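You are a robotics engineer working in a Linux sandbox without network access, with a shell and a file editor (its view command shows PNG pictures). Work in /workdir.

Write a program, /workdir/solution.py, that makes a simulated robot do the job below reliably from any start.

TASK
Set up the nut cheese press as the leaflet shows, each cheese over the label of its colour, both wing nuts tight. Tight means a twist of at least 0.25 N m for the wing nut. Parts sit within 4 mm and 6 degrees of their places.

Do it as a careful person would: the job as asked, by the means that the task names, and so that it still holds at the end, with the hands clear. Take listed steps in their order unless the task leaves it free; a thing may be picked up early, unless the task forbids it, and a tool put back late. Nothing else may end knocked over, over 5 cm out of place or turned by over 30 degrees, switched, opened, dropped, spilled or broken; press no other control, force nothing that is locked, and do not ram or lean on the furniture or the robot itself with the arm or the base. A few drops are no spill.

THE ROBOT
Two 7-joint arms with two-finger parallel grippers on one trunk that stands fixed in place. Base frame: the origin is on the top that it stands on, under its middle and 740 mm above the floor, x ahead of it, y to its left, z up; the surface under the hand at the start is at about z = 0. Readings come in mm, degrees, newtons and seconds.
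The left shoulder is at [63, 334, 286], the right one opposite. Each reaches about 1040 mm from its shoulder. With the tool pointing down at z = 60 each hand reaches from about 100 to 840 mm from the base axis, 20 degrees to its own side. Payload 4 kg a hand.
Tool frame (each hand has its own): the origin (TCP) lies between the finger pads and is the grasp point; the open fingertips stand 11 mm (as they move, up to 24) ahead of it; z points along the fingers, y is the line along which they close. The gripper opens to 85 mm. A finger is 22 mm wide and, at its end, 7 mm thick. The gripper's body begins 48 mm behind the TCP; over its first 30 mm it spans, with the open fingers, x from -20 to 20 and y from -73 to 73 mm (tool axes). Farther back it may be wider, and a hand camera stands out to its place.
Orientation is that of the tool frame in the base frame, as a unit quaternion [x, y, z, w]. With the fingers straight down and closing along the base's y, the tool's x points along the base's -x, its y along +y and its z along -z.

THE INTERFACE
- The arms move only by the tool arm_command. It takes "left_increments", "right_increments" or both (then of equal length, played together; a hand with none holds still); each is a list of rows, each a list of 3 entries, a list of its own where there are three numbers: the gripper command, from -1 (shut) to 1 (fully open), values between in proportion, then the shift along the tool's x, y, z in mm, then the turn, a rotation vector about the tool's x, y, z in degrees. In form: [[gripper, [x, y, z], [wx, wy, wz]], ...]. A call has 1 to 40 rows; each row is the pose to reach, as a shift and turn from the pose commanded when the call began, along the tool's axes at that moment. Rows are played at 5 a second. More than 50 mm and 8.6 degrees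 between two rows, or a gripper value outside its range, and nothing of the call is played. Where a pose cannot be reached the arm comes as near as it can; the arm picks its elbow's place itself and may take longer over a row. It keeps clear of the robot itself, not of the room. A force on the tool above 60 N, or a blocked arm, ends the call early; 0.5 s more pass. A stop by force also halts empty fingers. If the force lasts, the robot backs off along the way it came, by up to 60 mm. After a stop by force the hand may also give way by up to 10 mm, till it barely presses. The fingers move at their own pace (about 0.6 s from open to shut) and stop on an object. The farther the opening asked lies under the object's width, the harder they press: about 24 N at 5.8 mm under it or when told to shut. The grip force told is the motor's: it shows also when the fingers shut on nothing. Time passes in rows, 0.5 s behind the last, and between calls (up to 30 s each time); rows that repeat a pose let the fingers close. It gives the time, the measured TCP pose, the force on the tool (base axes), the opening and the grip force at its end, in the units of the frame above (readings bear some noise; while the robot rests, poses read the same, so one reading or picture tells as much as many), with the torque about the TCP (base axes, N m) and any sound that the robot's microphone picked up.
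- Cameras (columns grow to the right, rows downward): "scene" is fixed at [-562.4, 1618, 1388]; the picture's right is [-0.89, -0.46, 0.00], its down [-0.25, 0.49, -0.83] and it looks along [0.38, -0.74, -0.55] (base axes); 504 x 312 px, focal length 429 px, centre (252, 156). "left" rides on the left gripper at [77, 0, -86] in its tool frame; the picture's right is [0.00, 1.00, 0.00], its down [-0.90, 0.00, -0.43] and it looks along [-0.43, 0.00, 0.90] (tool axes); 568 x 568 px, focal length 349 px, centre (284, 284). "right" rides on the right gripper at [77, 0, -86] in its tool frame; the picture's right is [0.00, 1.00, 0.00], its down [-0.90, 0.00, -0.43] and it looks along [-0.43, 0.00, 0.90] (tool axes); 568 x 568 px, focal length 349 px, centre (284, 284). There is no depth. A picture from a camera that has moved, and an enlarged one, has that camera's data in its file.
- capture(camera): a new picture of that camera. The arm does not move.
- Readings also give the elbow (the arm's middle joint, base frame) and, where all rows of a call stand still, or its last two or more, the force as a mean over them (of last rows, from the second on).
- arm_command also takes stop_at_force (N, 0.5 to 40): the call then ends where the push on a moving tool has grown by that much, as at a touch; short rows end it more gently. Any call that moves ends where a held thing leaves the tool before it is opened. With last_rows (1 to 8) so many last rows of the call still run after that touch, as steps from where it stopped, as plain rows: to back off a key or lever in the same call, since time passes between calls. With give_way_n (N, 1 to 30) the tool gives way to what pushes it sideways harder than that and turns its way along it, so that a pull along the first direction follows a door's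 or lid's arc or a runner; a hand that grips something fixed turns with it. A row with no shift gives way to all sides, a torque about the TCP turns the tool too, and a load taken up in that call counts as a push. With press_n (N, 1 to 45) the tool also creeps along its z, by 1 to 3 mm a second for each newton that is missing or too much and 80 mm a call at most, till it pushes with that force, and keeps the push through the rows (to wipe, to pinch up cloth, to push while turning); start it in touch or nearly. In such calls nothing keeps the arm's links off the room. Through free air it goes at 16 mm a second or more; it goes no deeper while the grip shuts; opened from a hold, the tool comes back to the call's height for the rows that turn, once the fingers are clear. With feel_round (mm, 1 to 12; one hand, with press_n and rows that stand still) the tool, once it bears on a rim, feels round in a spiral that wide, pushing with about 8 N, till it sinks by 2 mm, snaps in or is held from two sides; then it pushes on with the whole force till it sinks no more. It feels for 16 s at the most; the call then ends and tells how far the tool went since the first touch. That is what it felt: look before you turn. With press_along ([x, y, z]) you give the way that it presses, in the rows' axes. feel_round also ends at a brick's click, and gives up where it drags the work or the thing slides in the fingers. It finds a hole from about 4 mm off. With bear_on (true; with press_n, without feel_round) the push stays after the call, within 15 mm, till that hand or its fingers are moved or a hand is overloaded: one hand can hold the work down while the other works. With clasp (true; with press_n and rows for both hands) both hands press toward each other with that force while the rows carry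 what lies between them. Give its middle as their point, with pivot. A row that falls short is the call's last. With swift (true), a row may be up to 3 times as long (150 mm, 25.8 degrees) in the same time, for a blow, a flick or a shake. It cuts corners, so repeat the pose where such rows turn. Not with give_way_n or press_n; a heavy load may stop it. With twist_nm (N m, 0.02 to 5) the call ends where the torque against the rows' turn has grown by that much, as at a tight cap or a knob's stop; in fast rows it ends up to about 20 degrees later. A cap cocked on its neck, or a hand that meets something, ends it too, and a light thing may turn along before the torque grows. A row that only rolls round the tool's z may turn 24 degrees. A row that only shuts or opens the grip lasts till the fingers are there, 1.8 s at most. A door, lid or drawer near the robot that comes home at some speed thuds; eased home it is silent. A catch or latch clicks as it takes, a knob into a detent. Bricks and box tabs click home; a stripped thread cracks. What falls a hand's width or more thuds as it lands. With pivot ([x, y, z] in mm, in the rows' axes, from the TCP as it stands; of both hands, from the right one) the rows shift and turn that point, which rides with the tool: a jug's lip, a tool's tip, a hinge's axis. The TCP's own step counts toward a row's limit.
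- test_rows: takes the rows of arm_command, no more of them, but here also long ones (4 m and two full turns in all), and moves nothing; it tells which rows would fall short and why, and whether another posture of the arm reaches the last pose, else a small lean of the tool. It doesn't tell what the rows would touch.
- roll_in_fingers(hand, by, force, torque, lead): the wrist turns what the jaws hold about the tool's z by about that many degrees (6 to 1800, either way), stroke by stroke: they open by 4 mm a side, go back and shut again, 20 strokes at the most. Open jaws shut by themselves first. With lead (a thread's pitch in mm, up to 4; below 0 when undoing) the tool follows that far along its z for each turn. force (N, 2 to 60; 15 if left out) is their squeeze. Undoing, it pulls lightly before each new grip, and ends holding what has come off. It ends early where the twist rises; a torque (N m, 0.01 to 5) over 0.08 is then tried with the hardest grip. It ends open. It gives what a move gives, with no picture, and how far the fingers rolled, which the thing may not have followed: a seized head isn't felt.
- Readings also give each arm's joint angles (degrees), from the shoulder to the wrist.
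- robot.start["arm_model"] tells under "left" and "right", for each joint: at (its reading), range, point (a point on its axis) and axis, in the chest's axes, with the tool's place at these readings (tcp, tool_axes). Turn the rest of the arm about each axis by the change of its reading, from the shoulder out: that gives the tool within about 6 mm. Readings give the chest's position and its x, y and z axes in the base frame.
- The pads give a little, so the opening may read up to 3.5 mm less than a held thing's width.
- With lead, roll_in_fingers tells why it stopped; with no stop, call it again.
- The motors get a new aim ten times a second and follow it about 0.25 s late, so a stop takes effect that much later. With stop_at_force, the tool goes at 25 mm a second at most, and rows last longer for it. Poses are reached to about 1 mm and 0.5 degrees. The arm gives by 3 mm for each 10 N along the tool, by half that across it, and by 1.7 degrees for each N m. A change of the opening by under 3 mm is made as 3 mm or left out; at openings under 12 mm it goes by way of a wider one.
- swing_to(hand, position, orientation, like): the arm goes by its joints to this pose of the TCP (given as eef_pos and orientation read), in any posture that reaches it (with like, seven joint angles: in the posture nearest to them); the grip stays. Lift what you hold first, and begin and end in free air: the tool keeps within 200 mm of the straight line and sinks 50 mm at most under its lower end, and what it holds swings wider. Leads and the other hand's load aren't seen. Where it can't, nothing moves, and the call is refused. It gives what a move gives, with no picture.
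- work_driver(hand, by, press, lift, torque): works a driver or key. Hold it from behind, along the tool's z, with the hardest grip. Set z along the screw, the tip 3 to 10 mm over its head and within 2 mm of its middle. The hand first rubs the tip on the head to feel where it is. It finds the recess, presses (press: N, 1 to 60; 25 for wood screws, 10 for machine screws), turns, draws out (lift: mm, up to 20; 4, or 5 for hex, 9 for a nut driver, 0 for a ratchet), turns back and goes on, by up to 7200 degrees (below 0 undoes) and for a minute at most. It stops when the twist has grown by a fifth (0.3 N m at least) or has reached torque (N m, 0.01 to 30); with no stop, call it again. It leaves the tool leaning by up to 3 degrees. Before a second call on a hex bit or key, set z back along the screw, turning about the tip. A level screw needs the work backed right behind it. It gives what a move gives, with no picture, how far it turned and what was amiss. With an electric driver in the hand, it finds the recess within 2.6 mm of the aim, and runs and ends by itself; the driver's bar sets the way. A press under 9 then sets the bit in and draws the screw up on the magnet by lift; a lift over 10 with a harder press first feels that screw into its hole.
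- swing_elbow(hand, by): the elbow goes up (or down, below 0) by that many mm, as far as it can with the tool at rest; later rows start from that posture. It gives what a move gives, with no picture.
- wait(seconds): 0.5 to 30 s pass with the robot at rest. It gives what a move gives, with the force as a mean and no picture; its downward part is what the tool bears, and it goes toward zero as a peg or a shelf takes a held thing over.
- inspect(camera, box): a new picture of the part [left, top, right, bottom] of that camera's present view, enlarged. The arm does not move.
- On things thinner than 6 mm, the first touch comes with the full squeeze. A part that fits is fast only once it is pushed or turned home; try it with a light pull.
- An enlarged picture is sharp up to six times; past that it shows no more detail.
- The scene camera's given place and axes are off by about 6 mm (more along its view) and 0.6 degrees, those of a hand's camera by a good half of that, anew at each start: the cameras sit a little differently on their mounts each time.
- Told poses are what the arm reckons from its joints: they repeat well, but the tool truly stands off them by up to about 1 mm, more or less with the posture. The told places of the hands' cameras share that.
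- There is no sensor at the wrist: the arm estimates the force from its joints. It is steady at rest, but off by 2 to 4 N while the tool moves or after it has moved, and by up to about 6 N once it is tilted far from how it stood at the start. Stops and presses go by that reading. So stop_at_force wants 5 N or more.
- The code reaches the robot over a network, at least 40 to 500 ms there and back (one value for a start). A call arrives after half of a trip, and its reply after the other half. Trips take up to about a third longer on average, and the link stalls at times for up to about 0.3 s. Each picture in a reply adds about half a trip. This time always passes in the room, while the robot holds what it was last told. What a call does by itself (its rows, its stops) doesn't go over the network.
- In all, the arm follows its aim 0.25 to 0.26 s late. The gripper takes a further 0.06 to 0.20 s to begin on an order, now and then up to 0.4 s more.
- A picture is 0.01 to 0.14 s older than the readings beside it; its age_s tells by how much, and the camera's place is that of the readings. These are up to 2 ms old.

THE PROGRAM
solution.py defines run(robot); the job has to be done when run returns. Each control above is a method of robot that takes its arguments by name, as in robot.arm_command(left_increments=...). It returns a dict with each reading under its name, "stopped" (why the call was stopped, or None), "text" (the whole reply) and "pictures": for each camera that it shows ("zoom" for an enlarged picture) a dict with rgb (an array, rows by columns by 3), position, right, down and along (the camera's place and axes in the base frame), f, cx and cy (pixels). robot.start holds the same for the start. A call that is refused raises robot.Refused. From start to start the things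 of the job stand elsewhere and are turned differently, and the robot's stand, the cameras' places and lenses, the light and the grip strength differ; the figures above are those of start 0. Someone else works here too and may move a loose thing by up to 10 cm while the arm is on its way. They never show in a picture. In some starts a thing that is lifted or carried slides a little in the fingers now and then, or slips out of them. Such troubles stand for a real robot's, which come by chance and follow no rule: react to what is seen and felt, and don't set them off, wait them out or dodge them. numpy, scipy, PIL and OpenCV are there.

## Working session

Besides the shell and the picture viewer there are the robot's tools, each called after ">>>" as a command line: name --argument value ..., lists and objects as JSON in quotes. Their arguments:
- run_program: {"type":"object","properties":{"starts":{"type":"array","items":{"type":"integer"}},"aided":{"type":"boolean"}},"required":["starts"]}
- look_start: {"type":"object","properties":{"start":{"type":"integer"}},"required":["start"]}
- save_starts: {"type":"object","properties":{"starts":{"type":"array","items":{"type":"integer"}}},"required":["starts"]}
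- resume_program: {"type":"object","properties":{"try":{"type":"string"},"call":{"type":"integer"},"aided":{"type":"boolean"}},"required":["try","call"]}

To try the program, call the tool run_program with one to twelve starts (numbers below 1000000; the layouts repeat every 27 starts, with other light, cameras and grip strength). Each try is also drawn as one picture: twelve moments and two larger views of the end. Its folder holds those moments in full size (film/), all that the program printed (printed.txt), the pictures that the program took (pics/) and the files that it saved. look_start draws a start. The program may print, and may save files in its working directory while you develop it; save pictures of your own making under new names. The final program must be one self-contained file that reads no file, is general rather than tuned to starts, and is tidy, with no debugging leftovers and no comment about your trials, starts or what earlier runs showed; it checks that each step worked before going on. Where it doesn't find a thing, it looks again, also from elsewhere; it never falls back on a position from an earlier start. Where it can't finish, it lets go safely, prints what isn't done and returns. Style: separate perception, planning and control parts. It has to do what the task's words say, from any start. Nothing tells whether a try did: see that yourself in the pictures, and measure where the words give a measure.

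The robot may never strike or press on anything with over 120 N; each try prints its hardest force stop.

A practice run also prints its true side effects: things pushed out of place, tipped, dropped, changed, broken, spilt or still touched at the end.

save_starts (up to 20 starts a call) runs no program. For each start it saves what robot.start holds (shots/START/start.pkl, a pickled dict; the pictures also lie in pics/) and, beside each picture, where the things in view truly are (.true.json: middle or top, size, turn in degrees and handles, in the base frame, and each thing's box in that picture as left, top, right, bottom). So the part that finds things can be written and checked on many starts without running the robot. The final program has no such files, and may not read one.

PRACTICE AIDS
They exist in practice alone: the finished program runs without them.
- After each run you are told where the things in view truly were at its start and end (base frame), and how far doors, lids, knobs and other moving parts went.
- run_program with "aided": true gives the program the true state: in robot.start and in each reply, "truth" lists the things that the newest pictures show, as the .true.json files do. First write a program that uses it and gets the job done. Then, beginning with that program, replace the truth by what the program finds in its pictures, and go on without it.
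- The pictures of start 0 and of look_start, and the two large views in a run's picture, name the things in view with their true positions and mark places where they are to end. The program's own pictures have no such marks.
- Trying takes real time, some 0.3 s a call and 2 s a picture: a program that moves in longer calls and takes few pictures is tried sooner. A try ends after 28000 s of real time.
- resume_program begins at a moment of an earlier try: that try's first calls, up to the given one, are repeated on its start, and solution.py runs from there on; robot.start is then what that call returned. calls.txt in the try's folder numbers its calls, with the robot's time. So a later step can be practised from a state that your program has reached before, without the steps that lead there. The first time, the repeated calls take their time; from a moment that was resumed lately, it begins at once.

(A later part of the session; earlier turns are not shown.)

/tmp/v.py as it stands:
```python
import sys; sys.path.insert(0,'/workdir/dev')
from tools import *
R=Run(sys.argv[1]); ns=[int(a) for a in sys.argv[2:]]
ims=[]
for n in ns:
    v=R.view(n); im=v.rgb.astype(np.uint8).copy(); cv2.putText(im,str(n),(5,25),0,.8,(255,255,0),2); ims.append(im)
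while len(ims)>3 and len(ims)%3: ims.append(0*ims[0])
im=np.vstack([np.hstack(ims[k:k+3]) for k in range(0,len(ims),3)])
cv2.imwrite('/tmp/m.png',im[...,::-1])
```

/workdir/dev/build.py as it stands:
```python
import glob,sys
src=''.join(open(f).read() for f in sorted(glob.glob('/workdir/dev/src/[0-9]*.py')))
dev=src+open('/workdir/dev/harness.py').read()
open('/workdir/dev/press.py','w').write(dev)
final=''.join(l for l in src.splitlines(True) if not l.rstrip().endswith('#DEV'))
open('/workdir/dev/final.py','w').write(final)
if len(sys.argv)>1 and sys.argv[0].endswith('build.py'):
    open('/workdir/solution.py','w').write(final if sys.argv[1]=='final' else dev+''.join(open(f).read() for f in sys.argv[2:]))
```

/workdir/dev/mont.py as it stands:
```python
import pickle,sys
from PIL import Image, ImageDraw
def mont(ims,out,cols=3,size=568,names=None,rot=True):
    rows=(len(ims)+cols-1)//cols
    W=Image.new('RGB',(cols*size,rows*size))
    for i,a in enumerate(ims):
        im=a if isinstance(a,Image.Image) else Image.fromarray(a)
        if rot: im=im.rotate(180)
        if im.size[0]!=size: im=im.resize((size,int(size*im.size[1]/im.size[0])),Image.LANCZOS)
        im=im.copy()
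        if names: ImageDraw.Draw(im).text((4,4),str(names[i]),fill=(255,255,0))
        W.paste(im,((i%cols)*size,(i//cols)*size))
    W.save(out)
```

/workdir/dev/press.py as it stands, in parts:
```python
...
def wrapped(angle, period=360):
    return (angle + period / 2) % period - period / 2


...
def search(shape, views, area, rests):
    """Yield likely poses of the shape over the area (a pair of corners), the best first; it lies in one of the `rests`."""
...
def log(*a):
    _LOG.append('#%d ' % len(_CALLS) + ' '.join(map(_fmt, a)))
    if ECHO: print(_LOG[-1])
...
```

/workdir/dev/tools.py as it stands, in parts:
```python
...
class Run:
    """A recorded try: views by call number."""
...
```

```bash
cd /workdir; sed -n '/===== wing nut/,$p' runs/013_start31/log.txt | grep -v -E 'elbow|peak' | sed -e 's/\] \[[^]]*\] w/] w/' -e 's/ sw .* q7 -\?[0-9]*//' | cut -c1-190 | head -120
```

```text
#247 ===== wing nut
#247 grasp wing nut 2.22 [ 416.78 -339.82   31.12  269.15   -0.      0.  ]
#248    r t=575.1 n=15 [ 417.5 -339.9   89.1  269.1    0.2    0.1] e [ 0.72 -0.08 -2.02] w 34.00 0.00 F [-0.9  0.5  0.1] Tz -0.11 
#249 follow wing nut 0.65 [ 416.49 -338.76    4.  ] [-0.29  1.06  0.  ]  88.49
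#250    r t=577.5 n=1 [ 416.9 -338.    56.6  268.5    0.2    0.1] e [ 1.13  0.68 -2.55] w 34.00 0.10 F [-0.4 -1.7  0. ] Tz -0.09 
#251    r t=579.7 n=6 [ 416.8 -338.9   31.8  268.5    0.2   -0. ] e [ 1.43  0.53 -1.87] w 34.00 0.00 F [0.6 1.1 1.1] Tz -0.10 stop_at_force
#252    r t=581.3 n=1 [ 416.7 -338.8   31.6  268.5    0.2   -0. ] e [ 1.33  0.63 -2.07] w 17.20 44.10 F [0.6 1.1 1.2] Tz -0.10 
#253    r t=586.4 n=13 [ 357.5 -132.3  206.9  305.2    0.3   -0. ] e [ 0.32  0.24 -1.18] w 17.20 43.70 F [ 0.  -0.5  0.3] Tz -0.06 
#254 held wing nut 0.42 [ 0.53  0.2  -0.29] [ 0.    0.66 -1.23] 
#254 rod 0.63 [2.87 0.57 0.  ] [ 343.95 -133.38    0.  ]
#255    r t=590.0 n=1 [ 344.7 -134.6  199.4  305.1    0.3   -0. ] e [ 1.02 -0.45 -1.58] w 17.20 43.70 F [-1.8  2.1  1.4] Tz -0.05 
#256    r t=591.1 n=1 [ 343.5 -133.7  188.3  305.1    0.4   -0.1] e [ 0.52 -0.24 -1.09] w 17.20 44.30 F [ 0.7 -0.5  1.4] Tz 0.00 
#256 entry [ 0.48 -0.26 -7.3 ] -34.22
#257    r t=593.0 n=4 [ 343.5 -134.1  180.6  305.1    0.3    0.1] e [ 0.04 -0.38  0.51] w 17.20 43.80 F [0.3 0.6 1.6] Tz 0.05 stop_at_force stopped in row 4 (right hand): the force on the to
#257 seat wing nut [ 0.55  0.16 -1.6 ] [0.3 0.6 1.6]
#258    r t=598.8 n=24 [ 344.8 -136.6  180.   124.9   -0.3   -0.4] e [ 1.53 -3.83 -0.6 ] w 17.20 43.90 F [ 2.2 -7.2  4.6] Tz -0.08 press_n twist_nm
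#259    r t=601.0 n=9 [ 343.4 -136.4  180.   124.7   -0.5   -0.2] e [ 0.13 -3.63 -9.  ] w 17.20 43.90 F [-2.6  0.2  1.7] Tz -0.19 stop_at_force stopped in row 6 (right hand): the force on th
#260    r t=602.2 n=1 [ 343.4 -136.4  180.   124.7   -0.5   -0.2] e [ 0.13 -3.63  0.  ] w 17.20 43.70 F [-3.1  0.2  1.5] Tz -0.19 
#261    r t=604.4 n=4 [ 343.  -135.9  235.8  124.7   -0.4   -0.3] e [-0.27 -3.13  0.8 ] w 52.10 0.00 F [-1.1 -0.5 -0.2] Tz -0.11 
#261 ===== wing nut
#261 grasp wing nut 1.87 [ 415.33 -413.71   31.12   88.84    0.     -0.  ]
#262    r t=608.0 n=12 [ 414.4 -418.2   93.    88.5   -0.4   -0.1] e [-0.93 -4.49  1.88] w 34.00 0.10 F [-0.1 -1.6  1.7] Tz -0.14 
#264 follow wing nut 0.60 [ 415.6  -414.08    4.  ] [ 0.28 -0.37  0.  ]  87.93
#265    r t=612.2 n=1 [ 415.1 -414.4   56.6   88.1   -0.4   -0.2] e [ 0.2  -0.22 -0.22] w 34.00 0.00 F [-0.3 -0.6  3.3] Tz -0.11 
#266    r t=614.4 n=6 [ 416.  -413.6   31.4   88.1   -0.4   -0.2] e [0.6  0.26 0.05] w 34.00 0.00 F [0.4 0.5 2.1] Tz -0.10 stop_at_force
#267    r t=615.9 n=1 [ 416.  -413.5   31.6   88.1   -0.4   -0.2] e [0.6  0.36 0.25] w 17.20 44.10 F [0.6 0.4 2.1] Tz -0.10 
#268    r t=627.4 n=39 [359.7 105.5 209.2 326.5   0.2   0.3] e [-0.97 -0.09  1.22] w 17.20 43.20 F [ 2.1 -0.7  0.8] Tz -0.03 
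#270 held wing nut 0.42 [0.83 0.41 0.82] [ 0.01 -0.56  1.05] 
#270 rod 0.54 [-2.16  0.05  0.  ] [343.5   98.67   0.  ]
#271    r t=633.0 n=1 [344.7  97.7 201.2 326.5   0.2   0.4] e [-0.47 -0.19  1.01] w 17.20 44.00 F [0.9 0.3 0.1] Tz -0.03 
#272    r t=634.3 n=1 [343.9  97.4 188.1 326.5   0.2   0.5] e [-0.96 -0.34  0.2 ] w 17.20 43.80 F [-0.5  0.6  0.8] Tz 0.01 
#272 entry [ 0.56  0.19 -5.99] -57.88
#273    r t=636.0 n=3 [342.6  96.7 181.6 326.5   0.1   0.7] e [-2.82 -1.22  1.69] w 17.20 43.50 F [-1.2  1.3 -0.9] Tz -0.08 stop_at_force stopped in row 3 (right hand): the force on the tool
#273 seat wing nut [ 1.93  0.92 -1.49] [-1.2  1.3 -0.9]
#274    r t=641.8 n=24 [341.7  96.8 180.8 146.8  -0.3  -0. ] e [-1.88 -3.14 -0.8 ] w 17.20 44.00 F [-4.1 -6.8  4.4] Tz -0.03 press_n twist_nm
#275    r t=644.2 n=9 [341.7  96.8 180.8 146.8  -0.4  -0.1] e [-1.88 -3.14 -9.  ] w 17.20 43.80 F [-0.9  0.2  1.2] Tz -0.04 stop_at_force stopped in row 7 (right hand): the force on the tool
#276    r t=645.4 n=1 [341.7  96.8 180.8 146.8  -0.4  -0.1] e [-1.88 -3.14  0.  ] w 17.20 43.40 F [-0.6  0.3  1.3] Tz -0.04 
#277    r t=647.6 n=4 [341.8  96.9 235.6 146.8  -0.4  -0.1] e [-1.78 -3.04 -0.2 ] w 52.10 0.00 F [-2.9  0.3 -0.1] Tz 0.04 
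#277 grasp wing nut 0.02 [342.45  95.61 179.51 147.67   0.     0.  ]
#278    r t=649.3 n=1 [341.3  92.8 240.  148.1  -0.3   0.5] e [-1.15 -2.81  0.49] w 34.00 0.10 F [-0.4  1.5  0.9] Tz -0.10 
#280 follow wing nut 0.60 [341.8   97.3  152.39] [-0.65  1.7   0.  ]  145.66
#281    r t=653.1 n=1 [341.5  96.7 204.8 145.8  -0.2   0.4] e [-1.35 -3.21 -0.23] w 34.00 0.10 F [-0.4  1.3  0.7] Tz -0.09 
#282    r t=655.3 n=6 [341.4  96.9 179.3 145.9  -0.2   0.4] e [-1.75 -3.61 -0.44] w 34.00 0.00 F [ 0.  -0.8  3.1] Tz -0.09 stop_at_force
#283    r t=656.9 n=1 [341.3  97.2 179.7 145.9  -0.2   0.3] e [-1.85 -3.31 -0.04] w 17.20 43.70 F [ 0.4 -0.5  3.8] Tz -0.08 
#284    r t=661.4 n=14 [342.2  97.4 179.9 325.7  -0.1   0.1] e [-0.95 -3.11  0.16] w 52.10 0.00 F [-0.8  0.   0.9] Tz -0.07 
#286    r t=665.6 n=1 [341.7  97.2 179.5 325.4  -0.3   0.3] e [-1.45 -3.31 -0.24] w 17.20 43.70 F [0.4 0.3 3.5] Tz -0.08 
#286 nut [341.8   97.3  152.39] 145.66 [0. 0. 0.]
#287    r t=669.4 n=13 [342.5  96.3 178.5 146.5  -0.4   0.1] e [-0.65 -4.21 -0.62] w 17.20 43.40 F [ 2.7 -4.7  3.1] Tz -0.04 twist_nm
#288    r t=674.4 n=14 [342.2  96.9 178.8 327.1  -0.2   0.4] e [-1.27 -3.25 -0.32] w 52.10 0.10 F [0.  2.1 0.4] Tz -0.26 
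#290    r t=678.4 n=1 [341.8  97.2 179.  326.8  -0.2   0.4] e [-1.67 -2.95 -0.12] w 17.20 44.00 F [2.3 3.  1.2] Tz -0.22 
#290 nut [342.33  96.07 151.39] -33.25 [ 0.8 -0.9 -1. ]
#291    r t=683.6 n=13 [342.5  96.1 178.  147.   -0.2   0.4] e [-0.97 -4.05 -0.49] w 17.20 44.60 F [ 1.8 -2.4 -1.1] Tz 0.01 twist_nm
#292    r t=688.0 n=14 [342.3  95.6 179.  327.2  -0.4   0.1] e [-1.45 -4.11  0.51] w 52.10 0.00 F [ 0.  -0.9  2. ] Tz -0.12 
#294    r t=692.1 n=1 [342.6  96.7 178.7 326.9  -0.4   0.1] e [-1.15 -3.01  0.21] w 17.20 44.00 F [0.8 0.7 0.3] Tz -0.02 
#294 nut [341.35  96.69 150.4 ] 147.00 [ 0.7 -1.1 -1. ]
#295    r t=696.1 n=13 [341.5  97.  177.8 147.   -0.1   0.4] e [-2.25 -2.71 -0.07] w 17.20 43.40 F [-1.3  2.1  2.2] Tz 0.04 twist_nm
#296    r t=700.4 n=14 [341.7  96.6 177.5 327.2  -0.2   0.4] e [-1.61 -3.23 -0.37] w 52.10 0.10 F [-2.4 -1.   0.4] Tz -0.06 
#298    r t=704.5 n=1 [341.8  97.2 177.9 326.9  -0.2   0.3] e [-1.51 -2.63  0.03] w 17.20 43.70 F [ 2.2  1.4 -0.7] Tz -0.05 
#298 nut [342.19  96.27 149.49] -32.88 [-1.1  0.3 -0.9]
#299    r t=708.4 n=13 [342.   96.4 177.1 147.   -0.1   0.4] e [-1.31 -3.43 -0.14] w 17.20 44.00 F [-1.1  0.1  1.8] Tz -0.09 twist_nm
#300    r t=712.8 n=14 [341.8  96.6 177.2 327.   -0.3   0.2] e [-1.59 -2.91 -0.04] w 52.10 0.10 F [-0.9 -0.5  0.8] Tz -0.02 
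#302    r t=716.9 n=1 [341.9  96.9 177.4 326.8  -0.3   0.2] e [-1.49 -2.61  0.16] w 17.20 44.00 F [1.1 2.3 2.1] Tz 0.03 
#302 nut [341.09  96.9  148.7 ] 147.22 [ 0.2 -0.8 -0.8]
#303    r t=722.8 n=25 [341.5  96.8 176.6 146.9  -0.1   0.1] e [-1.89 -2.71 -0.02] w 17.20 43.70 F [ 0.3 -1.1 -0.6] Tz -0.04 twist_nm
#304    r t=727.2 n=14 [342.5  96.1 177.1 327.4  -0.3   0.3] e [-0.73 -3.37  0.48] w 52.10 0.10 F [-0.2 -0.4  1.2] Tz -0.16 
#306    r t=731.6 n=1 [341.9  96.7 176.7 327.   -0.2   0.3] e [-1.33 -2.77  0.08] w 17.20 43.40 F [0.  2.1 0.8] Tz -0.23 
#306 nut [341.94  96.32 147.89] -32.63 [-0.4 -0.1 -0.8]
#307    r t=738.8 n=25 [341.4  96.6 175.9 146.9  -0.2   0.2] e [-1.83 -2.87 -0.09] w 17.20 43.90 F [ 0.1 -0.2 -0.9] Tz -0.05 twist_nm
#308    r t=743.3 n=14 [341.8  96.2 176.4 327.3  -0.3   0.5] e [-1.23 -3.23  0.41] w 52.10 0.10 F [ 0.1 -0.1  1.6] Tz -0.03 
#310    r t=747.3 n=1 [341.8  96.9 176.3 327.1  -0.3   0.5] e [-1.23 -2.53  0.31] w 17.20 43.80 F [0.5 1.9 0.9] Tz -0.16 
#310 nut [341.08  96.74 147.09] 147.25 [-0.5 -0.1 -0.8]
#311    r t=753.3 n=25 [341.1  96.8 175.6 146.9  -0.2   0.3] e [-1.93 -2.63  0.23] w 17.20 43.30 F [-0.1  1.3  1.7] Tz -0.06 twist_nm
#312    r t=757.8 n=14 [341.5  96.7 175.6 327.1  -0.3   0.1] e [-1.25 -2.69  0.23] w 52.10 0.00 F [-1.4 -0.8  1. ] Tz -0.11 
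#314    r t=761.8 n=1 [341.4  96.9 175.5 326.8  -0.2   0.1] e [-1.35 -2.49  0.13] w 17.20 43.70 F [ 0.1  2.1 -0.2] Tz 0.01 
#314 nut [341.24  96.39 146.39] -32.96 [-0.7 -0.1 -0.7]
#315    r t=767.7 n=25 [341.2  96.7 174.7 146.9  -0.1   0.4] e [-1.55 -2.69 -0.04] w 17.20 43.70 F [-1.   1.3  1.1] Tz 0.02 twist_nm
#316    r t=772.4 n=14 [340.9  96.3 174.5 327.   -0.3   0.2] e [-1.77 -3.01 -0.24] w 52.10 0.00 F [-0.6  1.   0. ] Tz -0.11 
#318    r t=776.3 n=1 [341.4  96.7 174.7 326.9  -0.3   0.2] e [-1.27 -2.61 -0.04] w 17.20 44.10 F [-0.7  4.   0.4] Tz -0.11 
#318 nut [340.98  96.81 145.59] 147.18 [-0.2 -0.2 -0.8]
#319    r t=782.7 n=25 [340.9  96.6 173.9 146.9  -0.2   0.5] e [-1.77 -2.71 -0.22] w 17.20 44.00 F [-0.6  1.   1.7] Tz 0.04 twist_nm
#320    r t=787.2 n=14 [341.2  96.1 173.9 327.2  -0.2   0.4] e [-1.27 -3.17 -0.22] w 52.10 0.10 F [ 0.2 -0.5  1.2] Tz -0.07 
#322    r t=791.6 n=1 [341.3  96.7 174.3 327.1  -0.2   0.3] e [-1.17 -2.57  0.18] w 17.20 44.30 F [1.  3.  1.6] Tz -0.15 
#322 nut [340.89  96.16 144.79] -32.81 [-0.5 -0.1 -0.8]
#323    r t=798.4 n=25 [340.7  96.7 173.3 147.    0.    0.5] e [-1.77 -2.57 -0.19] w 17.20 43.80 F [-1.5  2.3  0.4] Tz -0.04 twist_nm
#324    r t=800.5 n=4 [341.4  96.6 229.2 147.   -0.5   0.4] e [-1.07 -2.67  0.71] w 52.10 0.00 F [ 0.  -0.1 -0.1] Tz 0.04 
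#324 grasp wing nut 0.46 [ 340.76 -135.31  179.82  123.44    0.      0.  ]
#325    r t=803.3 n=8 [ 340.7 -138.5  241.4  123.9   -0.2    0.3] e [-0.06 -3.19  1.58] w 34.00 0.10 F [-0.9  2.2  1.4] Tz -0.12 
#326 follow wing nut 0.61 [ 341.01 -135.56  152.7 ] [ 0.25 -0.25  0.  ]  -56.25
#327    r t=805.6 n=1 [ 341.1 -136.2  205.2  123.5   -0.5    0.4] e [ 0.03 -3.84  0.96] w 34.00 0.00 F [-0.5  0.4  0.5] Tz -0.15 
#328    r t=807.8 n=6 [ 341.  -134.5  180.5  123.5   -0.4    0.2] e [ 0.02 -2.78  1.63] w 34.00 0.00 F [-0.4  1.8  2.5] Tz -0.12 stop_at_force
#329    r t=809.2 n=1 [ 340.8 -134.8  180.7  123.5   -0.5    0.4] e [-0.18 -3.08  1.83] w 17.20 44.20 F [-0.6  1.1  4. ] Tz -0.14 
#330    r t=813.4 n=14 [ 340.8 -134.6  180.2  303.7   -0.3    0.4] e [-0.18 -2.88  1.33] w 52.10 0.00 F [0.  1.1 1.6] Tz -0.04 
#332    r t=817.3 n=1 [ 341.1 -134.5  180.2  303.4   -0.3    0.4] e [ 0.12 -2.78  1.33] w 17.20 44.10 F [0.  1.3 0.1] Tz -0.07 
#332 nut [ 341.01 -135.56  152.7 ] -56.25 [0. 0. 0.]
#333    r t=821.2 n=13 [ 340.7 -136.3  179.4  125.1   -0.2    0.4] e [-0.28 -4.58  1.15] w 17.20 43.60 F [ 0.7 -2.2  0.1] Tz 0.04 twist_nm
#334    r t=825.9 n=14 [ 341.2 -135.8  180.2  305.7   -0.4    0.2] e [0.66 1.22 0.8 ] w 52.10 0.00 F [-0.2 -1.2  0.7] Tz -0.04 
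#336    r t=829.2 n=1 [ 341.1 -135.4  180.2  305.5   -0.4    0.3] e [0.56 1.62 0.8 ] w 17.20 43.80 F [-1.3 -1.9 -0.2] Tz -0.07 
#336 nut [ 339.97 -135.78  151.9 ] 125.44 [-0.4 -1.8 -0.8]
#337    r t=832.8 n=13 [ 340.2 -135.3  179.2  125.4   -0.3    0.3] e [-0.34  1.72  0.42] w 17.20 43.40 F [-3.4 -1.4  1.3] Tz -0.12 twist_nm
#338    r t=837.0 n=14 [ 340.1 -135.9  179.8  305.7   -0.3    0.2] e [-0.08  1.08  1.02] w 52.10 0.00 F [-0.1  1.8  0.9] Tz -0.01 
#340    r t=840.5 n=1 [ 340.7 -135.   179.1  305.4   -0.3    0.2] e [0.52 1.98 0.32] w 17.20 43.40 F [1.4 0.5 1.7] Tz -0.03 
#340 nut [ 340.38 -135.7   150.89] -54.66 [-0.9  0.1 -1. ]
#341    r t=844.2 n=13 [ 340.5 -135.8  178.3  125.7   -0.1    0.3] e [0.33 1.18 0.15] w 17.20 43.40 F [-1.4 -0.9  2.7] Tz -0.02 twist_nm
#342    r t=848.3 n=14 [ 340.5 -135.7  178.7  306.    -0.6    0.3] e [0.41 1.6  0.55] w 52.10 0.00 F [-0.3  0.9  1.6] Tz 0.04 
#344    r t=852.5 n=1 [ 341.  -135.3  178.7  305.7   -0.5    0.4] e [0.91 2.   0.55] w 17.20 43.60 F [1.6 1.3 0.8] Tz 0.06 
#344 nut [ 340.11 -135.65  150.09] 125.70 [-0.2 -0.8 -0.8]
#345    r t=856.2 n=13 [ 340.3 -135.6  177.6  125.3   -0.2    0.4] e [0.21 1.71 0.07] w 17.20 43.30 F [-0.9 -0.8  0.6] Tz -0.02 twist_nm
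#346    r t=860.4 n=14 [ 341.  -135.8  177.6  305.6   -0.4    0.3] e [1.19 1.63 0.07] w 52.10 0.00 F [0.1 0.4 0.4] Tz -0.01 
#347    r t=862.0 n=1 [ 341.  -135.4  177.7  305.5   -0.3    0.2] e [1.19 2.03 0.17] w 17.20 43.90 F [2.9 0.5 0.4] Tz -0.01 
#347 nut [ 340.33 -135.95  148.98] -54.70 [-0.7 -0.3 -1.1]
#348    r t=865.7 n=13 [ 340.1 -135.4  177.1  125.5   -0.4    0.2] e [0.3  2.03 0.2 ] w 17.20 43.50 F [0.8 0.  0.1] Tz -0.04 twist_nm
#349    r t=870.0 n=14 [ 340.1 -136.7  177.9  305.8   -0.5    0.1] e [0.66 0.73 1.  ] w 52.10 0.00 F [0.3 0.3 0.7] Tz -0.13 
#350    r t=871.7 n=1 [ 340.9 -135.3  177.5  305.6   -0.4    0.1] e [1.46 2.13 0.6 ] w 17.20 43.10 F [1.2 1.7 1.9] Tz -0.13 
#350 nut [ 340.   -135.63  148.38] 125.29 [-0.9  0.  -0.6]
#351    r t=877.7 n=25 [ 340.6 -135.3  177.   125.6    0.     0.3] e [1.16 2.13 0.72] w 17.20 43.90 F [2.6 5.  1.3] Tz 0.01 twist_nm
#352    r t=881.9 n=14 [ 340.  -135.7  177.1  305.5   -0.2    0.2] e [0.68 1.73 0.82] w 52.10 0.00 F [-0.9  0.9  0.7] Tz -0.01 
#354    r t=886.3 n=1 [ 340.6 -135.3  176.7  305.7   -0.3    0.2] e [1.28 2.13 0.42] w 17.20 43.60 F [0.8 1.4 0.8] Tz -0.13 
#354 nut [ 340.73 -135.59  147.87] -54.71 [-0.3  0.  -0.5]
#355    r t=892.8 n=25 [ 340.7 -135.3  176.2  125.7   -0.2    0.2] e [1.38 2.13 0.55] w 17.20 43.60 F [ 3.   0.7 -0.1] Tz -0.06 twist_nm
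#356    r t=897.2 n=14 [ 339.1 -135.9  176.1  305.6   -0.4    0.2] e [-0.26  1.53  0.45] w 52.10 0.00 F [1.1 0.  3.3] Tz -0.10 
```

```bash
cd /workdir; for d in runs/013_*; do echo -n "$d: "; grep -E 'seat bar|felt bar|check bar' $d/log.txt | sed -e 's/.*seat bar //' -e 's/\] \[.*/]/' -e 's/.*felt bar/felt/' -e 's/.*check bar \(....\).*/check \1/' | tr '\n' ' '; echo; done; grep -h feel_round runs/013_*/log.txt | sed -e 's/.*Tz//' | cut -c1-330 | head -14
```

```text
runs/013_start27: check 0.12 [-0.65 -0.33  0.21] [-0.06  0.17 -1.96] check 0.89 
runs/013_start28: [0.36 0.61 0.31] [ 0.01 -0.1  -0.29] check 0.86 
runs/013_start29: [-0.63 -0.22  0.39] [-0.35  0.13 -0.93] check 0.86 
runs/013_start30: [0.1  0.26 0.28] [ -0.24   0.53 -10.92] [-0.43 -0.56 -1.44] check 0.90 
runs/013_start31: [-0.54 -0.74 -6.67] [-0.85  0.39 -5.89] [-0.27 -1.01 -4.81] [-0.06  0.59 -0.95] [  0.14   0.9  -48.01] [ -0.06   0.93 -47.12] felt -3.92 check 0.86 
runs/013_start32: [-0.11  0.1   0.12] [-0.16  0.09 -1.37] check 0.90 
runs/013_start33: [-0.5  -0.55 -6.26] [-0.04  0.08  0.54] [-0.02  0.07 -3.48] check 0.88 
runs/013_start34: [-0.24 -1.49 -7.03] [-0.86 -0.4  -7.2 ] [-0.17  0.33 -1.  ] check 0.89 
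runs/013_start35: [ 0.45 -0.54 -0.99] [-0.66 -0.69 -6.79] [-0.21 -0.6  -7.49] [-0.2  -0.24 -7.84] check 0.22 check 0.24 [ 0.24 -0.11  0.37] [-0.48  0.08 -9.43] [-0.02 -0.02 -5.42] check 0.88 
runs/013_start36: [0.02 0.41 0.07] [  0.31   0.05 -17.8 ] [  0.37   0.12 -18.3 ] felt -0.49 check 0.85 
runs/013_start37: [-0.18  0.75  0.29] [  0.07  -0.92 -18.07] [ -0.5   -0.14 -17.67] felt -0.83 check 0.85 
runs/013_start38: [ 0.32 -0.18  0.08] [  0.28  -0.39 -18.03] [-0.19 -0.3  -2.42] check 0.90 
 0.05 sw 8 q7 -10 press_n press_along feel_round the right tool went since the first touch: [-2.0, -0.4, -4.9] stopped in row 2 (right hand): it sank and bears again, or is held from two sides; the commanded pose is now the measured one
 -0.07 sw 8 q7 60 press_n press_along feel_round the right tool went since the first touch: [-1.5, -2.3, -55.0] stopped in row 2 (right hand): it sank and bears again, or is held from two sides; the commanded pose is now the measured one
 -0.13 sw 9 q7 50 press_n press_along feel_round the right tool went since the first touch: [-0.8, -2.3, -38.3] stopped in row 2 (right hand): it sank and bears again, or is held from two sides; the commanded pose is now the measured one
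 -0.11 sw 8 q7 50 press_n press_along feel_round the right tool went since the first touch: [-1.3, 0.0, -48.6] stopped in row 2 (right hand): it sank and bears again, or is held from two sides; the commanded pose is now the measured one
 0.28 sw 8 q7 50 press_n press_along feel_round the right tool went since the first touch: [-0.3, -0.6, -54.4] stopped in row 2 (right hand): it sank and bears again, or is held from two sides; the commanded pose is now the measured one
 0.02 sw 10 q7 66 press_n press_along feel_round the right tool went since the first touch: [-1.5, -1.7, -52.2] stopped in row 2 (right hand): it sank and bears again, or is held from two sides; the commanded pose is now the measured one
 0.17 sw 7 q7 76 press_n press_along feel_round the right tool went since the first touch: [0.6, -5.0, -23.7] stopped in row 2 (right hand): it sank and bears again, or is held from two sides; the commanded pose is now the measured one
 0.09 sw 6 q7 75 press_n press_along feel_round the right tool went since the first touch: [-0.6, -5.5, -25.6] stopped in row 2 (right hand): it sank and bears again, or is held from two sides; the commanded pose is now the measured one
 -0.09 sw 11 q7 -114 press_n press_along feel_round the right tool went since the first touch: [1.4, 2.3, -8.3] stopped in row 2 (right hand): it sank and bears again, or is held from two sides; the commanded pose is now the measured one
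 -0.08 sw -9 q7 33 press_n press_along feel_round the right tool went since the first touch: [-0.6, -1.2, -17.1] stopped in row 2 (right hand): it sank and bears again, or is held from two sides; the commanded pose is now the measured one
 0.12 sw 11 q7 -118 press_n press_along feel_round the right tool went since the first touch: [0.3, 0.0, 0.0]
```

```bash
cd /workdir; sed -n '/===== bar/,/===== spring/p' runs/013_start35/log.txt | grep -v -E 'elbow|peak|fallen' | sed -e 's/ e \[.*\] w/ w/' -e 's/ sw .* q7 -\?[0-9]*//' | cut -c1-170
```

```text
#178 ===== bar
#178 grasp bar 0.06 [ 474.81 -319.35   42.24  270.73    0.08   -0.29]
#179    r t=390.2 n=8 [ 475.2 -320.4  171.6  271.     0.2   -0.4] w 49.90 0.00 F [-1.7  1.8  1.7] Tz 0.21 
#180 follow bar 0.97 [ 475.16 -319.98   15.76] [ 0.22 -0.67  0.  ] | err [ 0.1  1.  -0.4] tilt 0 90.69
#181    r t=392.7 n=3 [ 474.3 -319.4   67.9  270.6    0.    -0.2] w 49.90 0.00 F [-1.9  0.8  0. ] Tz 0.11 
#182    r t=394.8 n=6 [ 474.7 -320.1   42.2  270.6    0.    -0.2] w 49.90 0.00 F [-2.2  0.1  1.9] Tz 0.08 stop_at_force
#183    r t=396.8 n=1 [ 475.1 -319.8   42.4  270.6    0.    -0.2] w 31.90 38.50 F [-1.5  1.1  0.9] Tz 0.04 
#184    r t=402.8 n=16 [377.3 -18.9 198.8 270.5  -0.2  -0. ] w 31.90 37.30 F [0.9 0.3 0.1] Tz -0.01 
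#185 held bar 0.51 [-0.3   0.01  0.68] [-0.   -0.25 -0.  ] | err [-0.7  0.6 -0.7] tilt 0
#185 follow slab 0.86 [344.43 -18.78  -0.  ] [-0.08  0.12  0.  ] | err [-0.6  1.2 -0.3] tilt 0 90.47
#186    r t=405.8 n=2 [344.9 -18.7 200.  270.1  -0.2  -0.1] w 31.90 37.40 F [-0.6  2.4 -0.7] Tz -0.26 
#187    r t=406.8 n=1 [344.5 -18.9 187.4 269.6  -0.2   0. ] w 31.90 38.00 F [-1.4  0.5 -0.9] Tz -0.02 
#187 entry [ -0.01   0.52 -58.78] 0.42
#188    r t=408.7 n=5 [344.  -17.5 175.8 269.5  -0.9  -0.1] w 31.90 38.10 F [-0.4  2.   3.1] Tz 0.03 stop_at_force
#188 seat bar [ 0.45 -0.54 -0.99] [-0.4  2.   3.1]
#189 held bar 0.78 [-0.05 -0.1  -0.37] [0.   2.71 0.01] | err [-0.1  0.7 -1.3] tilt 3
#190    r t=412.2 n=5 [378.5 -19.8 198.5 270.6   2.3   0. ] w 31.90 37.20 F [-0.3  1.4 -1.2] Tz -0.05 
#191 held bar 0.75 [-0.01 -0.25  0.15] [0.   0.41 0.  ] | err [-0.8  0.4 -1.8] tilt 0
#191 follow slab 0.83 [344.51 -18.62  -0.  ] [-0.92  0.27  0.  ] | err [-0.5  1.4 -0.3] tilt 0 90.46
#192    r t=415.1 n=2 [345.9 -18.5 199.8 270.6   2.2  -0.1] w 31.90 37.10 F [ 0.2  0.4 -1.5] Tz -0.07 
#193    r t=416.2 n=1 [345.1 -20.1 187.7 270.6   2.3   0. ] w 31.90 38.10 F [-1.4  2.   0.3] Tz 0.04 
#193 entry [  0.65   1.06 -59.3 ] -0.18
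#194    r t=418.1 n=5 [346.4 -18.2 181.4 270.6   1.9   0. ] w 31.90 37.70 F [-1.8 -0.2  1.5] Tz 0.09 stop_at_force stopped in row 5 (right hand): the force on the tool ch
#194 seat bar [-0.66 -0.69 -6.79] [-1.8 -0.2  1.5]
#195    r t=425.1 n=2 [345.  -19.8 127.  270.    5.5   0.2] w 31.90 37.90 F [-1.5  1.8  0. ] Tz 0.02 press_n press_along feel_round the right tool went since the first to
#196 held bar 0.66 [-1.3   0.13 -0.45] [0.   4.23 0.01] | err [-0.3 -0.8 -0.9] tilt 0
#197    r t=429.1 n=6 [377.9 -19.6 199.  269.5   6.9  -0.1] w 31.90 38.80 F [-0.7  0.8 -1.2] Tz -0.02 
#198 held bar 0.73 [ 0.01 -0.06 -0.23] [-0.   -0.75 -0.  ] | err [-0.4 -1.2 -0.7] tilt 1
#198 follow slab 0.85 [344.48 -19.06  -0.  ] [ 0.86 -0.17  0.  ] | err [-0.5  0.9 -0.3] tilt 0 90.47
#199    r t=432.2 n=2 [343.6 -19.1 198.9 269.5   7.   -0. ] w 31.90 37.30 F [ 0.5  0.2 -0.1] Tz 0.03 
#200    r t=433.4 n=1 [344.3 -19.7 187.  269.5   6.9   0.1] w 31.90 38.10 F [-2.4  1.5 -1. ] Tz 0.05 
#200 entry [ -0.37   0.31 -59.2 ] 0.05
#201    r t=435.2 n=5 [344.1 -18.6 181.5 269.5   6.5  -0. ] w 31.90 37.50 F [-1.3 -0.8  2.6] Tz 0.02 stop_at_force stopped in row 4 (right hand): the force on the tool ch
#201 seat bar [-0.21 -0.6  -7.49] [-1.3 -0.8  2.6]
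#202    r t=441.1 n=2 [344.5 -23.6 158.  270.2  14.2  -0.5] w 31.90 37.80 F [-0.4 -0.3  1.2] Tz 0.17 press_n press_along feel_round the right tool went since the first to
#203 held bar 0.83 [-1.46  0.02  0.19] [0.   1.64 0.  ] | err [-0.6 -2.2 -2. ] tilt 6
#204    r t=445.0 n=5 [375.  -17.9 198.9 270.9   8.1   0.4] w 31.90 37.50 F [-1.6  1.4  0.4] Tz -0.01 
#205 held bar 0.76 [ 0.05  0.23 -1.03] [0.   0.32 0.  ] | err [-0.1 -1.6 -1.1] tilt 0
#205 follow slab 0.80 [344.56 -19.08  -0.  ] [ 3.71 -0.11  0.  ] | err [-0.4  0.9 -0.3] tilt 0 90.42
#206    r t=448.2 n=2 [345.  -18.3 198.8 270.4   7.7   0.3] w 31.90 38.00 F [0.5 0.1 0.1] Tz -0.03 
#207    r t=449.2 n=1 [344.5 -18.3 186.7 270.4   7.7   0.3] w 31.90 38.00 F [-0.2  0.1 -1. ] Tz -0.01 
#207 entry [  0.17   0.14 -59.55] -0.04
#208    r t=451.0 n=5 [344.9 -18.1 181.2 270.4   8.1   0.4] w 31.90 37.90 F [-2.6  1.  -0.6] Tz 0.06 stop_at_force stopped in row 4 (right hand): the force on the tool ch
#208 seat bar [-0.2  -0.24 -7.84] [-2.6  1.  -0.6]
#209    r t=457.1 n=2 [344.4 -23.4 155.6 270.1  14.5  -0.6] w 31.90 37.80 F [-1.3  0.3  0.4] Tz 0.09 press_n press_along feel_round the right tool went since the first to
#210 held bar 0.76 [-0.03 -0.23  0.54] [0.   0.82 0.  ] | err [-0.7 -2.  -1.9] tilt 6
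#210 MISHAP the bar does not go in
#211    r t=461.0 n=33 [344.4 -23.3 155.1 270.1  14.3  -0.6] w 31.90 37.80 F [-1.5  1.6 -0.3] Tz 0.11 stop_at_force stopped in row 2 (right hand): the force on the tool c
#212    r t=462.9 n=3 [344.1 -23.7 186.3 270.2  14.4  -0.7] w 44.00 0.00 F [-1.5  0.8 -1.9] Tz -0.36 
#213    r t=465.3 n=4 [344.8   2.7 195.7 270.   -0.2  -0.2] w 85.20 0.10 F [-0.5  0.4 -0.6] Tz -0.12 
#215    r t=470.1 n=16 [366.4 -34.9 196.4 150.    0.    0.1] w 85.20 0.10 F [-0.5  1.   1. ] Tz 0.04 
#217 check bar 0.22 [0.22 0.15 0.52] 2.51 | err [  3.4   1.4 -28.3] tilt 5
#218    r t=500.8 n=3 [366.1 -34.9 296.  150.2   0.1   0.1] w 85.20 0.00 F [-1.5  0.1 -1. ] Tz -0.19 
#220    r t=505.6 n=16 [344.6   3.6 295.9 269.8  -0.   -0.2] w 85.20 0.00 F [0.4 0.6 0. ] Tz 0.06 
#221 check bar 0.24 [-1.8  -0.98  1.67] 3.54 | err [  1.4   0.4 -27.2] tilt 5
#221 sought bar 0.65 [343.76 -18.85 134.48] 5.23 | err [-1.2  1.2 -3.5] tilt 5
#221 grasp bar 0.57 [344.75 -20.23 153.04 270.47   4.25   3.05]
#222    r t=535.0 n=3 [345.2 -20.4 282.7 270.2   4.2   2.8] w 50.50 0.00 F [-2.8  0.7  0.1] Tz 0.04 
#223 follow bar 0.78 [343.38 -17.87 126.66] [0.04 0.4  0.  ] | err [-1.2  1.5 -3.5] tilt 5 90.39
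#224    r t=537.6 n=3 [344.4 -19.7 179.1 270.8   4.    3.2] w 50.50 0.00 F [-2.   0.8  0.4] Tz 0.05 
#225    r t=539.7 n=6 [344.9 -20.3 152.9 270.8   4.    3.2] w 50.50 0.10 F [-1.3  1.8  1. ] Tz 0.14 stop_at_force
#226    r t=541.5 n=1 [345.5 -20.  153.8 270.7   4.1   3. ] w 32.50 38.00 F [1.2 1.9 0.3] Tz -0.06 
#227    r t=543.5 n=5 [382.3 -20.5 199.9 269.   -0.2   0.1] w 32.50 37.80 F [-1.5  1.6 -1.4] Tz -0.01 
#228 held bar 0.65 [-0.02 -0.3  -2.42] [-0.    0.08 -0.  ] | err [-1.   0.6 -2.1] tilt 2
#228 follow slab 0.65 [344.04 -18.79  -0.  ] [-4.21  0.34  0.  ] | err [-1.   1.2 -0.3] tilt 0 90.55
#229    r t=547.4 n=2 [344.1 -19.2 197.1 270.8  -0.1  -0.2] w 32.50 38.30 F [ 0.4  1.9 -1.6] Tz -0.12 
#230    r t=548.5 n=1 [344.9 -18.3 186.5 270.6  -0.1  -0.2] w 32.50 37.70 F [-1.7  2.2 -0.3] Tz -0.05 
#230 entry [ -0.66  -0.61 -60.33] 0.13
#231    r t=550.3 n=5 [344.  -18.8 172.  270.6  -0.1  -0.2] w 32.50 38.10 F [-2.1  2.3 -0.8] Tz 0.00 stop_at_force
#231 seat bar [ 0.24 -0.11  0.37] [-2.1  2.3 -0.8]
#232 held bar 0.71 [ 0.27 -0.24 -0.71] [ 0.   -0.33  0.  ] | err [-0.5  1.6 -0.3] tilt 3
#233    r t=554.9 n=10 [345.  -19.2 132.9 270.4  -0.3  -0.2] w 31.90 37.60 F [-2.4  0.2 -0.3] Tz -0.04 stop_at_force stopped in row 10 (right hand): the force on the tool
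#233 seat bar [-0.48  0.08 -9.43] [-2.4  0.2 -0.3]
#234 held bar 0.67 [ 0.36  0.05 -1.56] [-0.02  5.48 -0.  ] | err [-0.5  1.5  0.1] tilt 4
#235    r t=558.5 n=3 [344.4 -19.  127.3 270.4   0.4  -0.4] w 31.90 37.90 F [-1.9  0.8 -0.8] Tz 0.03 stop_at_force stopped in row 3 (right hand): the force on the tool ch
#235 seat bar [-0.02 -0.02 -5.42] [-1.9  0.8 -0.8]
#236    r t=560.4 n=4 [343.8 -18.7 182.3 270.3  -0.2  -0.1] w 44.00 0.00 F [-1.2  1.3 -1.8] Tz -0.10 
#237 check bar 0.88 [ 0.28  0.47 -1.13] 0.31 | err [-0.7  1.7 -1. ] tilt 0
#237 ===== spring
```

```bash
cd /workdir; cat > /tmp/b10.py <<'EOF'
import sys,time; sys.path.insert(0,'/workdir/dev')
from tools import *
for d in sorted(glob.glob('runs/01[23]_*')):
    R=Run(d[5:]); out=[]
    for i,l in enumerate(R.log):
        k=re.match(r'#(\d+) seat bar \[([^\]]*)\]',l)
        if not k or ' entry ' not in R.log[i-2]: continue
        h=[x for x in R.log[i:i+5] if ' held ' in x]
        if not h: continue
        n=int(h[0].split()[0][1:]); T=R.calls[n-1][2]['truth']
        b=[t for t in T if 'bar' in t['name']]; s=[t for t in T if 'slab' in t['name']]
        if b and s: b,s=b[0],s[0]; out.append('%s d%s yaw%d t%d%s'%(k.group(2).split()[2],(np.array(b['centre'])-s['centre'])[:2],wrapped(b['yaw']-s['yaw'],180),b['tilt'],' F' if n-int(k.group(1))>1 else ''))
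    L=[re.sub(r'.*(rods?|held bar|follow bar) ',r'\1 ',l) for l in R.log if re.search(r' rods? | held bar | follow bar ',l)][:5]
    print(d[-11:],' | '.join(out)); 
    if d[-2:] in ('31','33','34','35','28','29'): print('      '+'\n      '.join(L))
EOF
python /tmp/b10.py; python /tmp/v.py 013_start35 180 185 189
```

```text
012_start13 0.15 d[-1.  0.] yaw0 t0
012_start19 -0.01 d[1. 0.] yaw0 t1
012_start20 
012_start21 0.21 d[0. 0.] yaw0 t0 | 0.15 d[1. 0.] yaw0 t1
012_start22 0.28 d[1. 1.] yaw0 t0
012_start23 -0.17 d[-1.  0.] yaw0 t0
012_start25 0.33 d[0. 1.] yaw0 t0
012_start26 -0.31 d[0. 1.] yaw0 t1 | -0.5 d[-1.  0.] yaw-1 t3
013_start27 0.21 d[1. 0.] yaw0 t0
013_start28 0.31 d[-1.  0.] yaw0 t0
      rod 0.57 [-0.54 -0.34  0.  ] [344.67  95.95   0.  ]
      rod 0.72 [ 0.89 -0.6   0.  ] [ 344.14 -136.3     0.  ]
      rods [ 0.18 -0.47  0.  ] 0.35
      follow bar 0.94 [ 478.55 -319.77   14.84] [ 0.16 -0.68  0.  ] | err [-1.5  0.2 -1.3] tilt 0 90.23
      held bar 0.71 [-0.01  0.3   0.46] [-0.    0.44 -0.  ] | err [-0.6 -0.  -1.8] tilt 0
013_start29 0.39 d[1. 0.] yaw0 t0
      rod 0.68 [-0.26  1.22  0.  ] [370.89  88.95   0.  ]
      rod 0.59 [0.84 1.2  0.  ] [ 395.38 -141.89    0.  ]
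      rods [0.29 1.21 0.  ] 0.27
      follow bar 0.96 [ 480.01 -319.47   15.99] [-0.69 -0.6   0.  ] | err [ 0.   0.5 -0.2] tilt 0 90.32
      held bar 0.68 [0.07 0.3  3.18] [-0.   0.3 -0. ] | err [ 0.2  0.7 -0.6] tilt 1
013_start30 0.28 d[0. 0.] yaw0 t0
013_start31 -6.67 d[1. 2.] yaw0 t0 | -5.89 d[1. 0.] yaw0 t0 | -4.81 d[ 0. -1.] yaw0 t0 | -0.95 d[1. 1.] yaw0 t3
      rod 0.54 [-0.97  1.32  0.  ] [344.57  98.27   0.  ]
      rod 0.68 [-0.34  1.07  0.  ] [ 344.95 -133.99    0.  ]
      rods [-0.66  1.2   0.  ] 0.16
      follow bar 0.94 [ 507.53 -452.46   12.16] [0.89 1.61 0.  ] | err [ 0.4  1.6 -1. ] tilt 0 69.55
      held bar 0.55 [-0.21 -0.28  0.4 ] [-0.  -0.6  0. ] | err [-0.8  0.8 -1.7] tilt 1
013_start32 0.12 d[0. 0.] yaw0 t0
013_start33 -6.26 d[0. 1.] yaw0 t0 | 0.54 d[0. 1.] yaw1 t1
      rod 0.60 [-0.85  0.81  0.  ] [369.27  98.58   0.  ]
      rod 0.71 [0.01 0.89 0.  ] [ 354.39 -132.8     0.  ]
      rods [-0.42  0.85  0.  ] 0.21
      follow bar 0.97 [ 460.35 -351.97   16.27] [-0.32  0.44  0.  ] | err [1.3 1.  0.1] tilt 0 90.43
      held bar 0.70 [-0.33  0.84  1.1 ] [-0.    0.39  0.  ] | err [ 1.   0.7 -0.8] tilt 1
013_start34 -7.03 d[0. 2.] yaw0 t1 | -7.2 d[0. 0.] yaw0 t0
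      rod 0.60 [0.27 1.89 0.  ] [345.34  95.49   0.  ]
      rod 0.65 [0.68 2.1  0.  ] [ 345.74 -136.3     0.  ]
      rods [0.47 1.99 0.  ] 0.10
      follow bar 0.96 [ 480.57 -320.56   15.64] [0.16 0.1  0.  ] | err [ 0.5 -0.6 -0.5] tilt 0 90.07
      held bar 0.76 [-0.79  0.46  0.9 ] [0.   0.78 0.  ] | err [ 0.7 -1.2 -1.5] tilt 1
013_start35 -0.99 d[-1.  1.] yaw-1 t3 | -6.79 d[0. 1.] yaw0 t0 | -7.49 d[0. 0.] yaw0 t6 | -7.84 d[0. 0.] yaw0 t6 | 0.37 d[-1.  0.] yaw0 t3
      rod 0.61 [-0.82 -0.37  0.  ] [344.39  97.24  -0.  ]
      rod 0.70 [-1.48 -0.65  0.  ] [ 344.63 -135.04   -0.  ]
      rods [-1.15 -0.51  0.  ] -0.16
      follow bar 0.97 [ 475.16 -319.98   15.76] [ 0.22 -0.67  0.  ] | err [ 0.1  1.  -0.4] tilt 0 90.69
      held bar 0.51 [-0.3   0.01  0.68] [-0.   -0.25 -0.  ] | err [-0.7  0.6 -0.7] tilt 0
013_start36 0.07 d[0. 1.] yaw0 t0
013_start37 0.29 d[0. 0.] yaw-1 t0
013_start38 0.08 d[0. 0.] yaw0 t1
```

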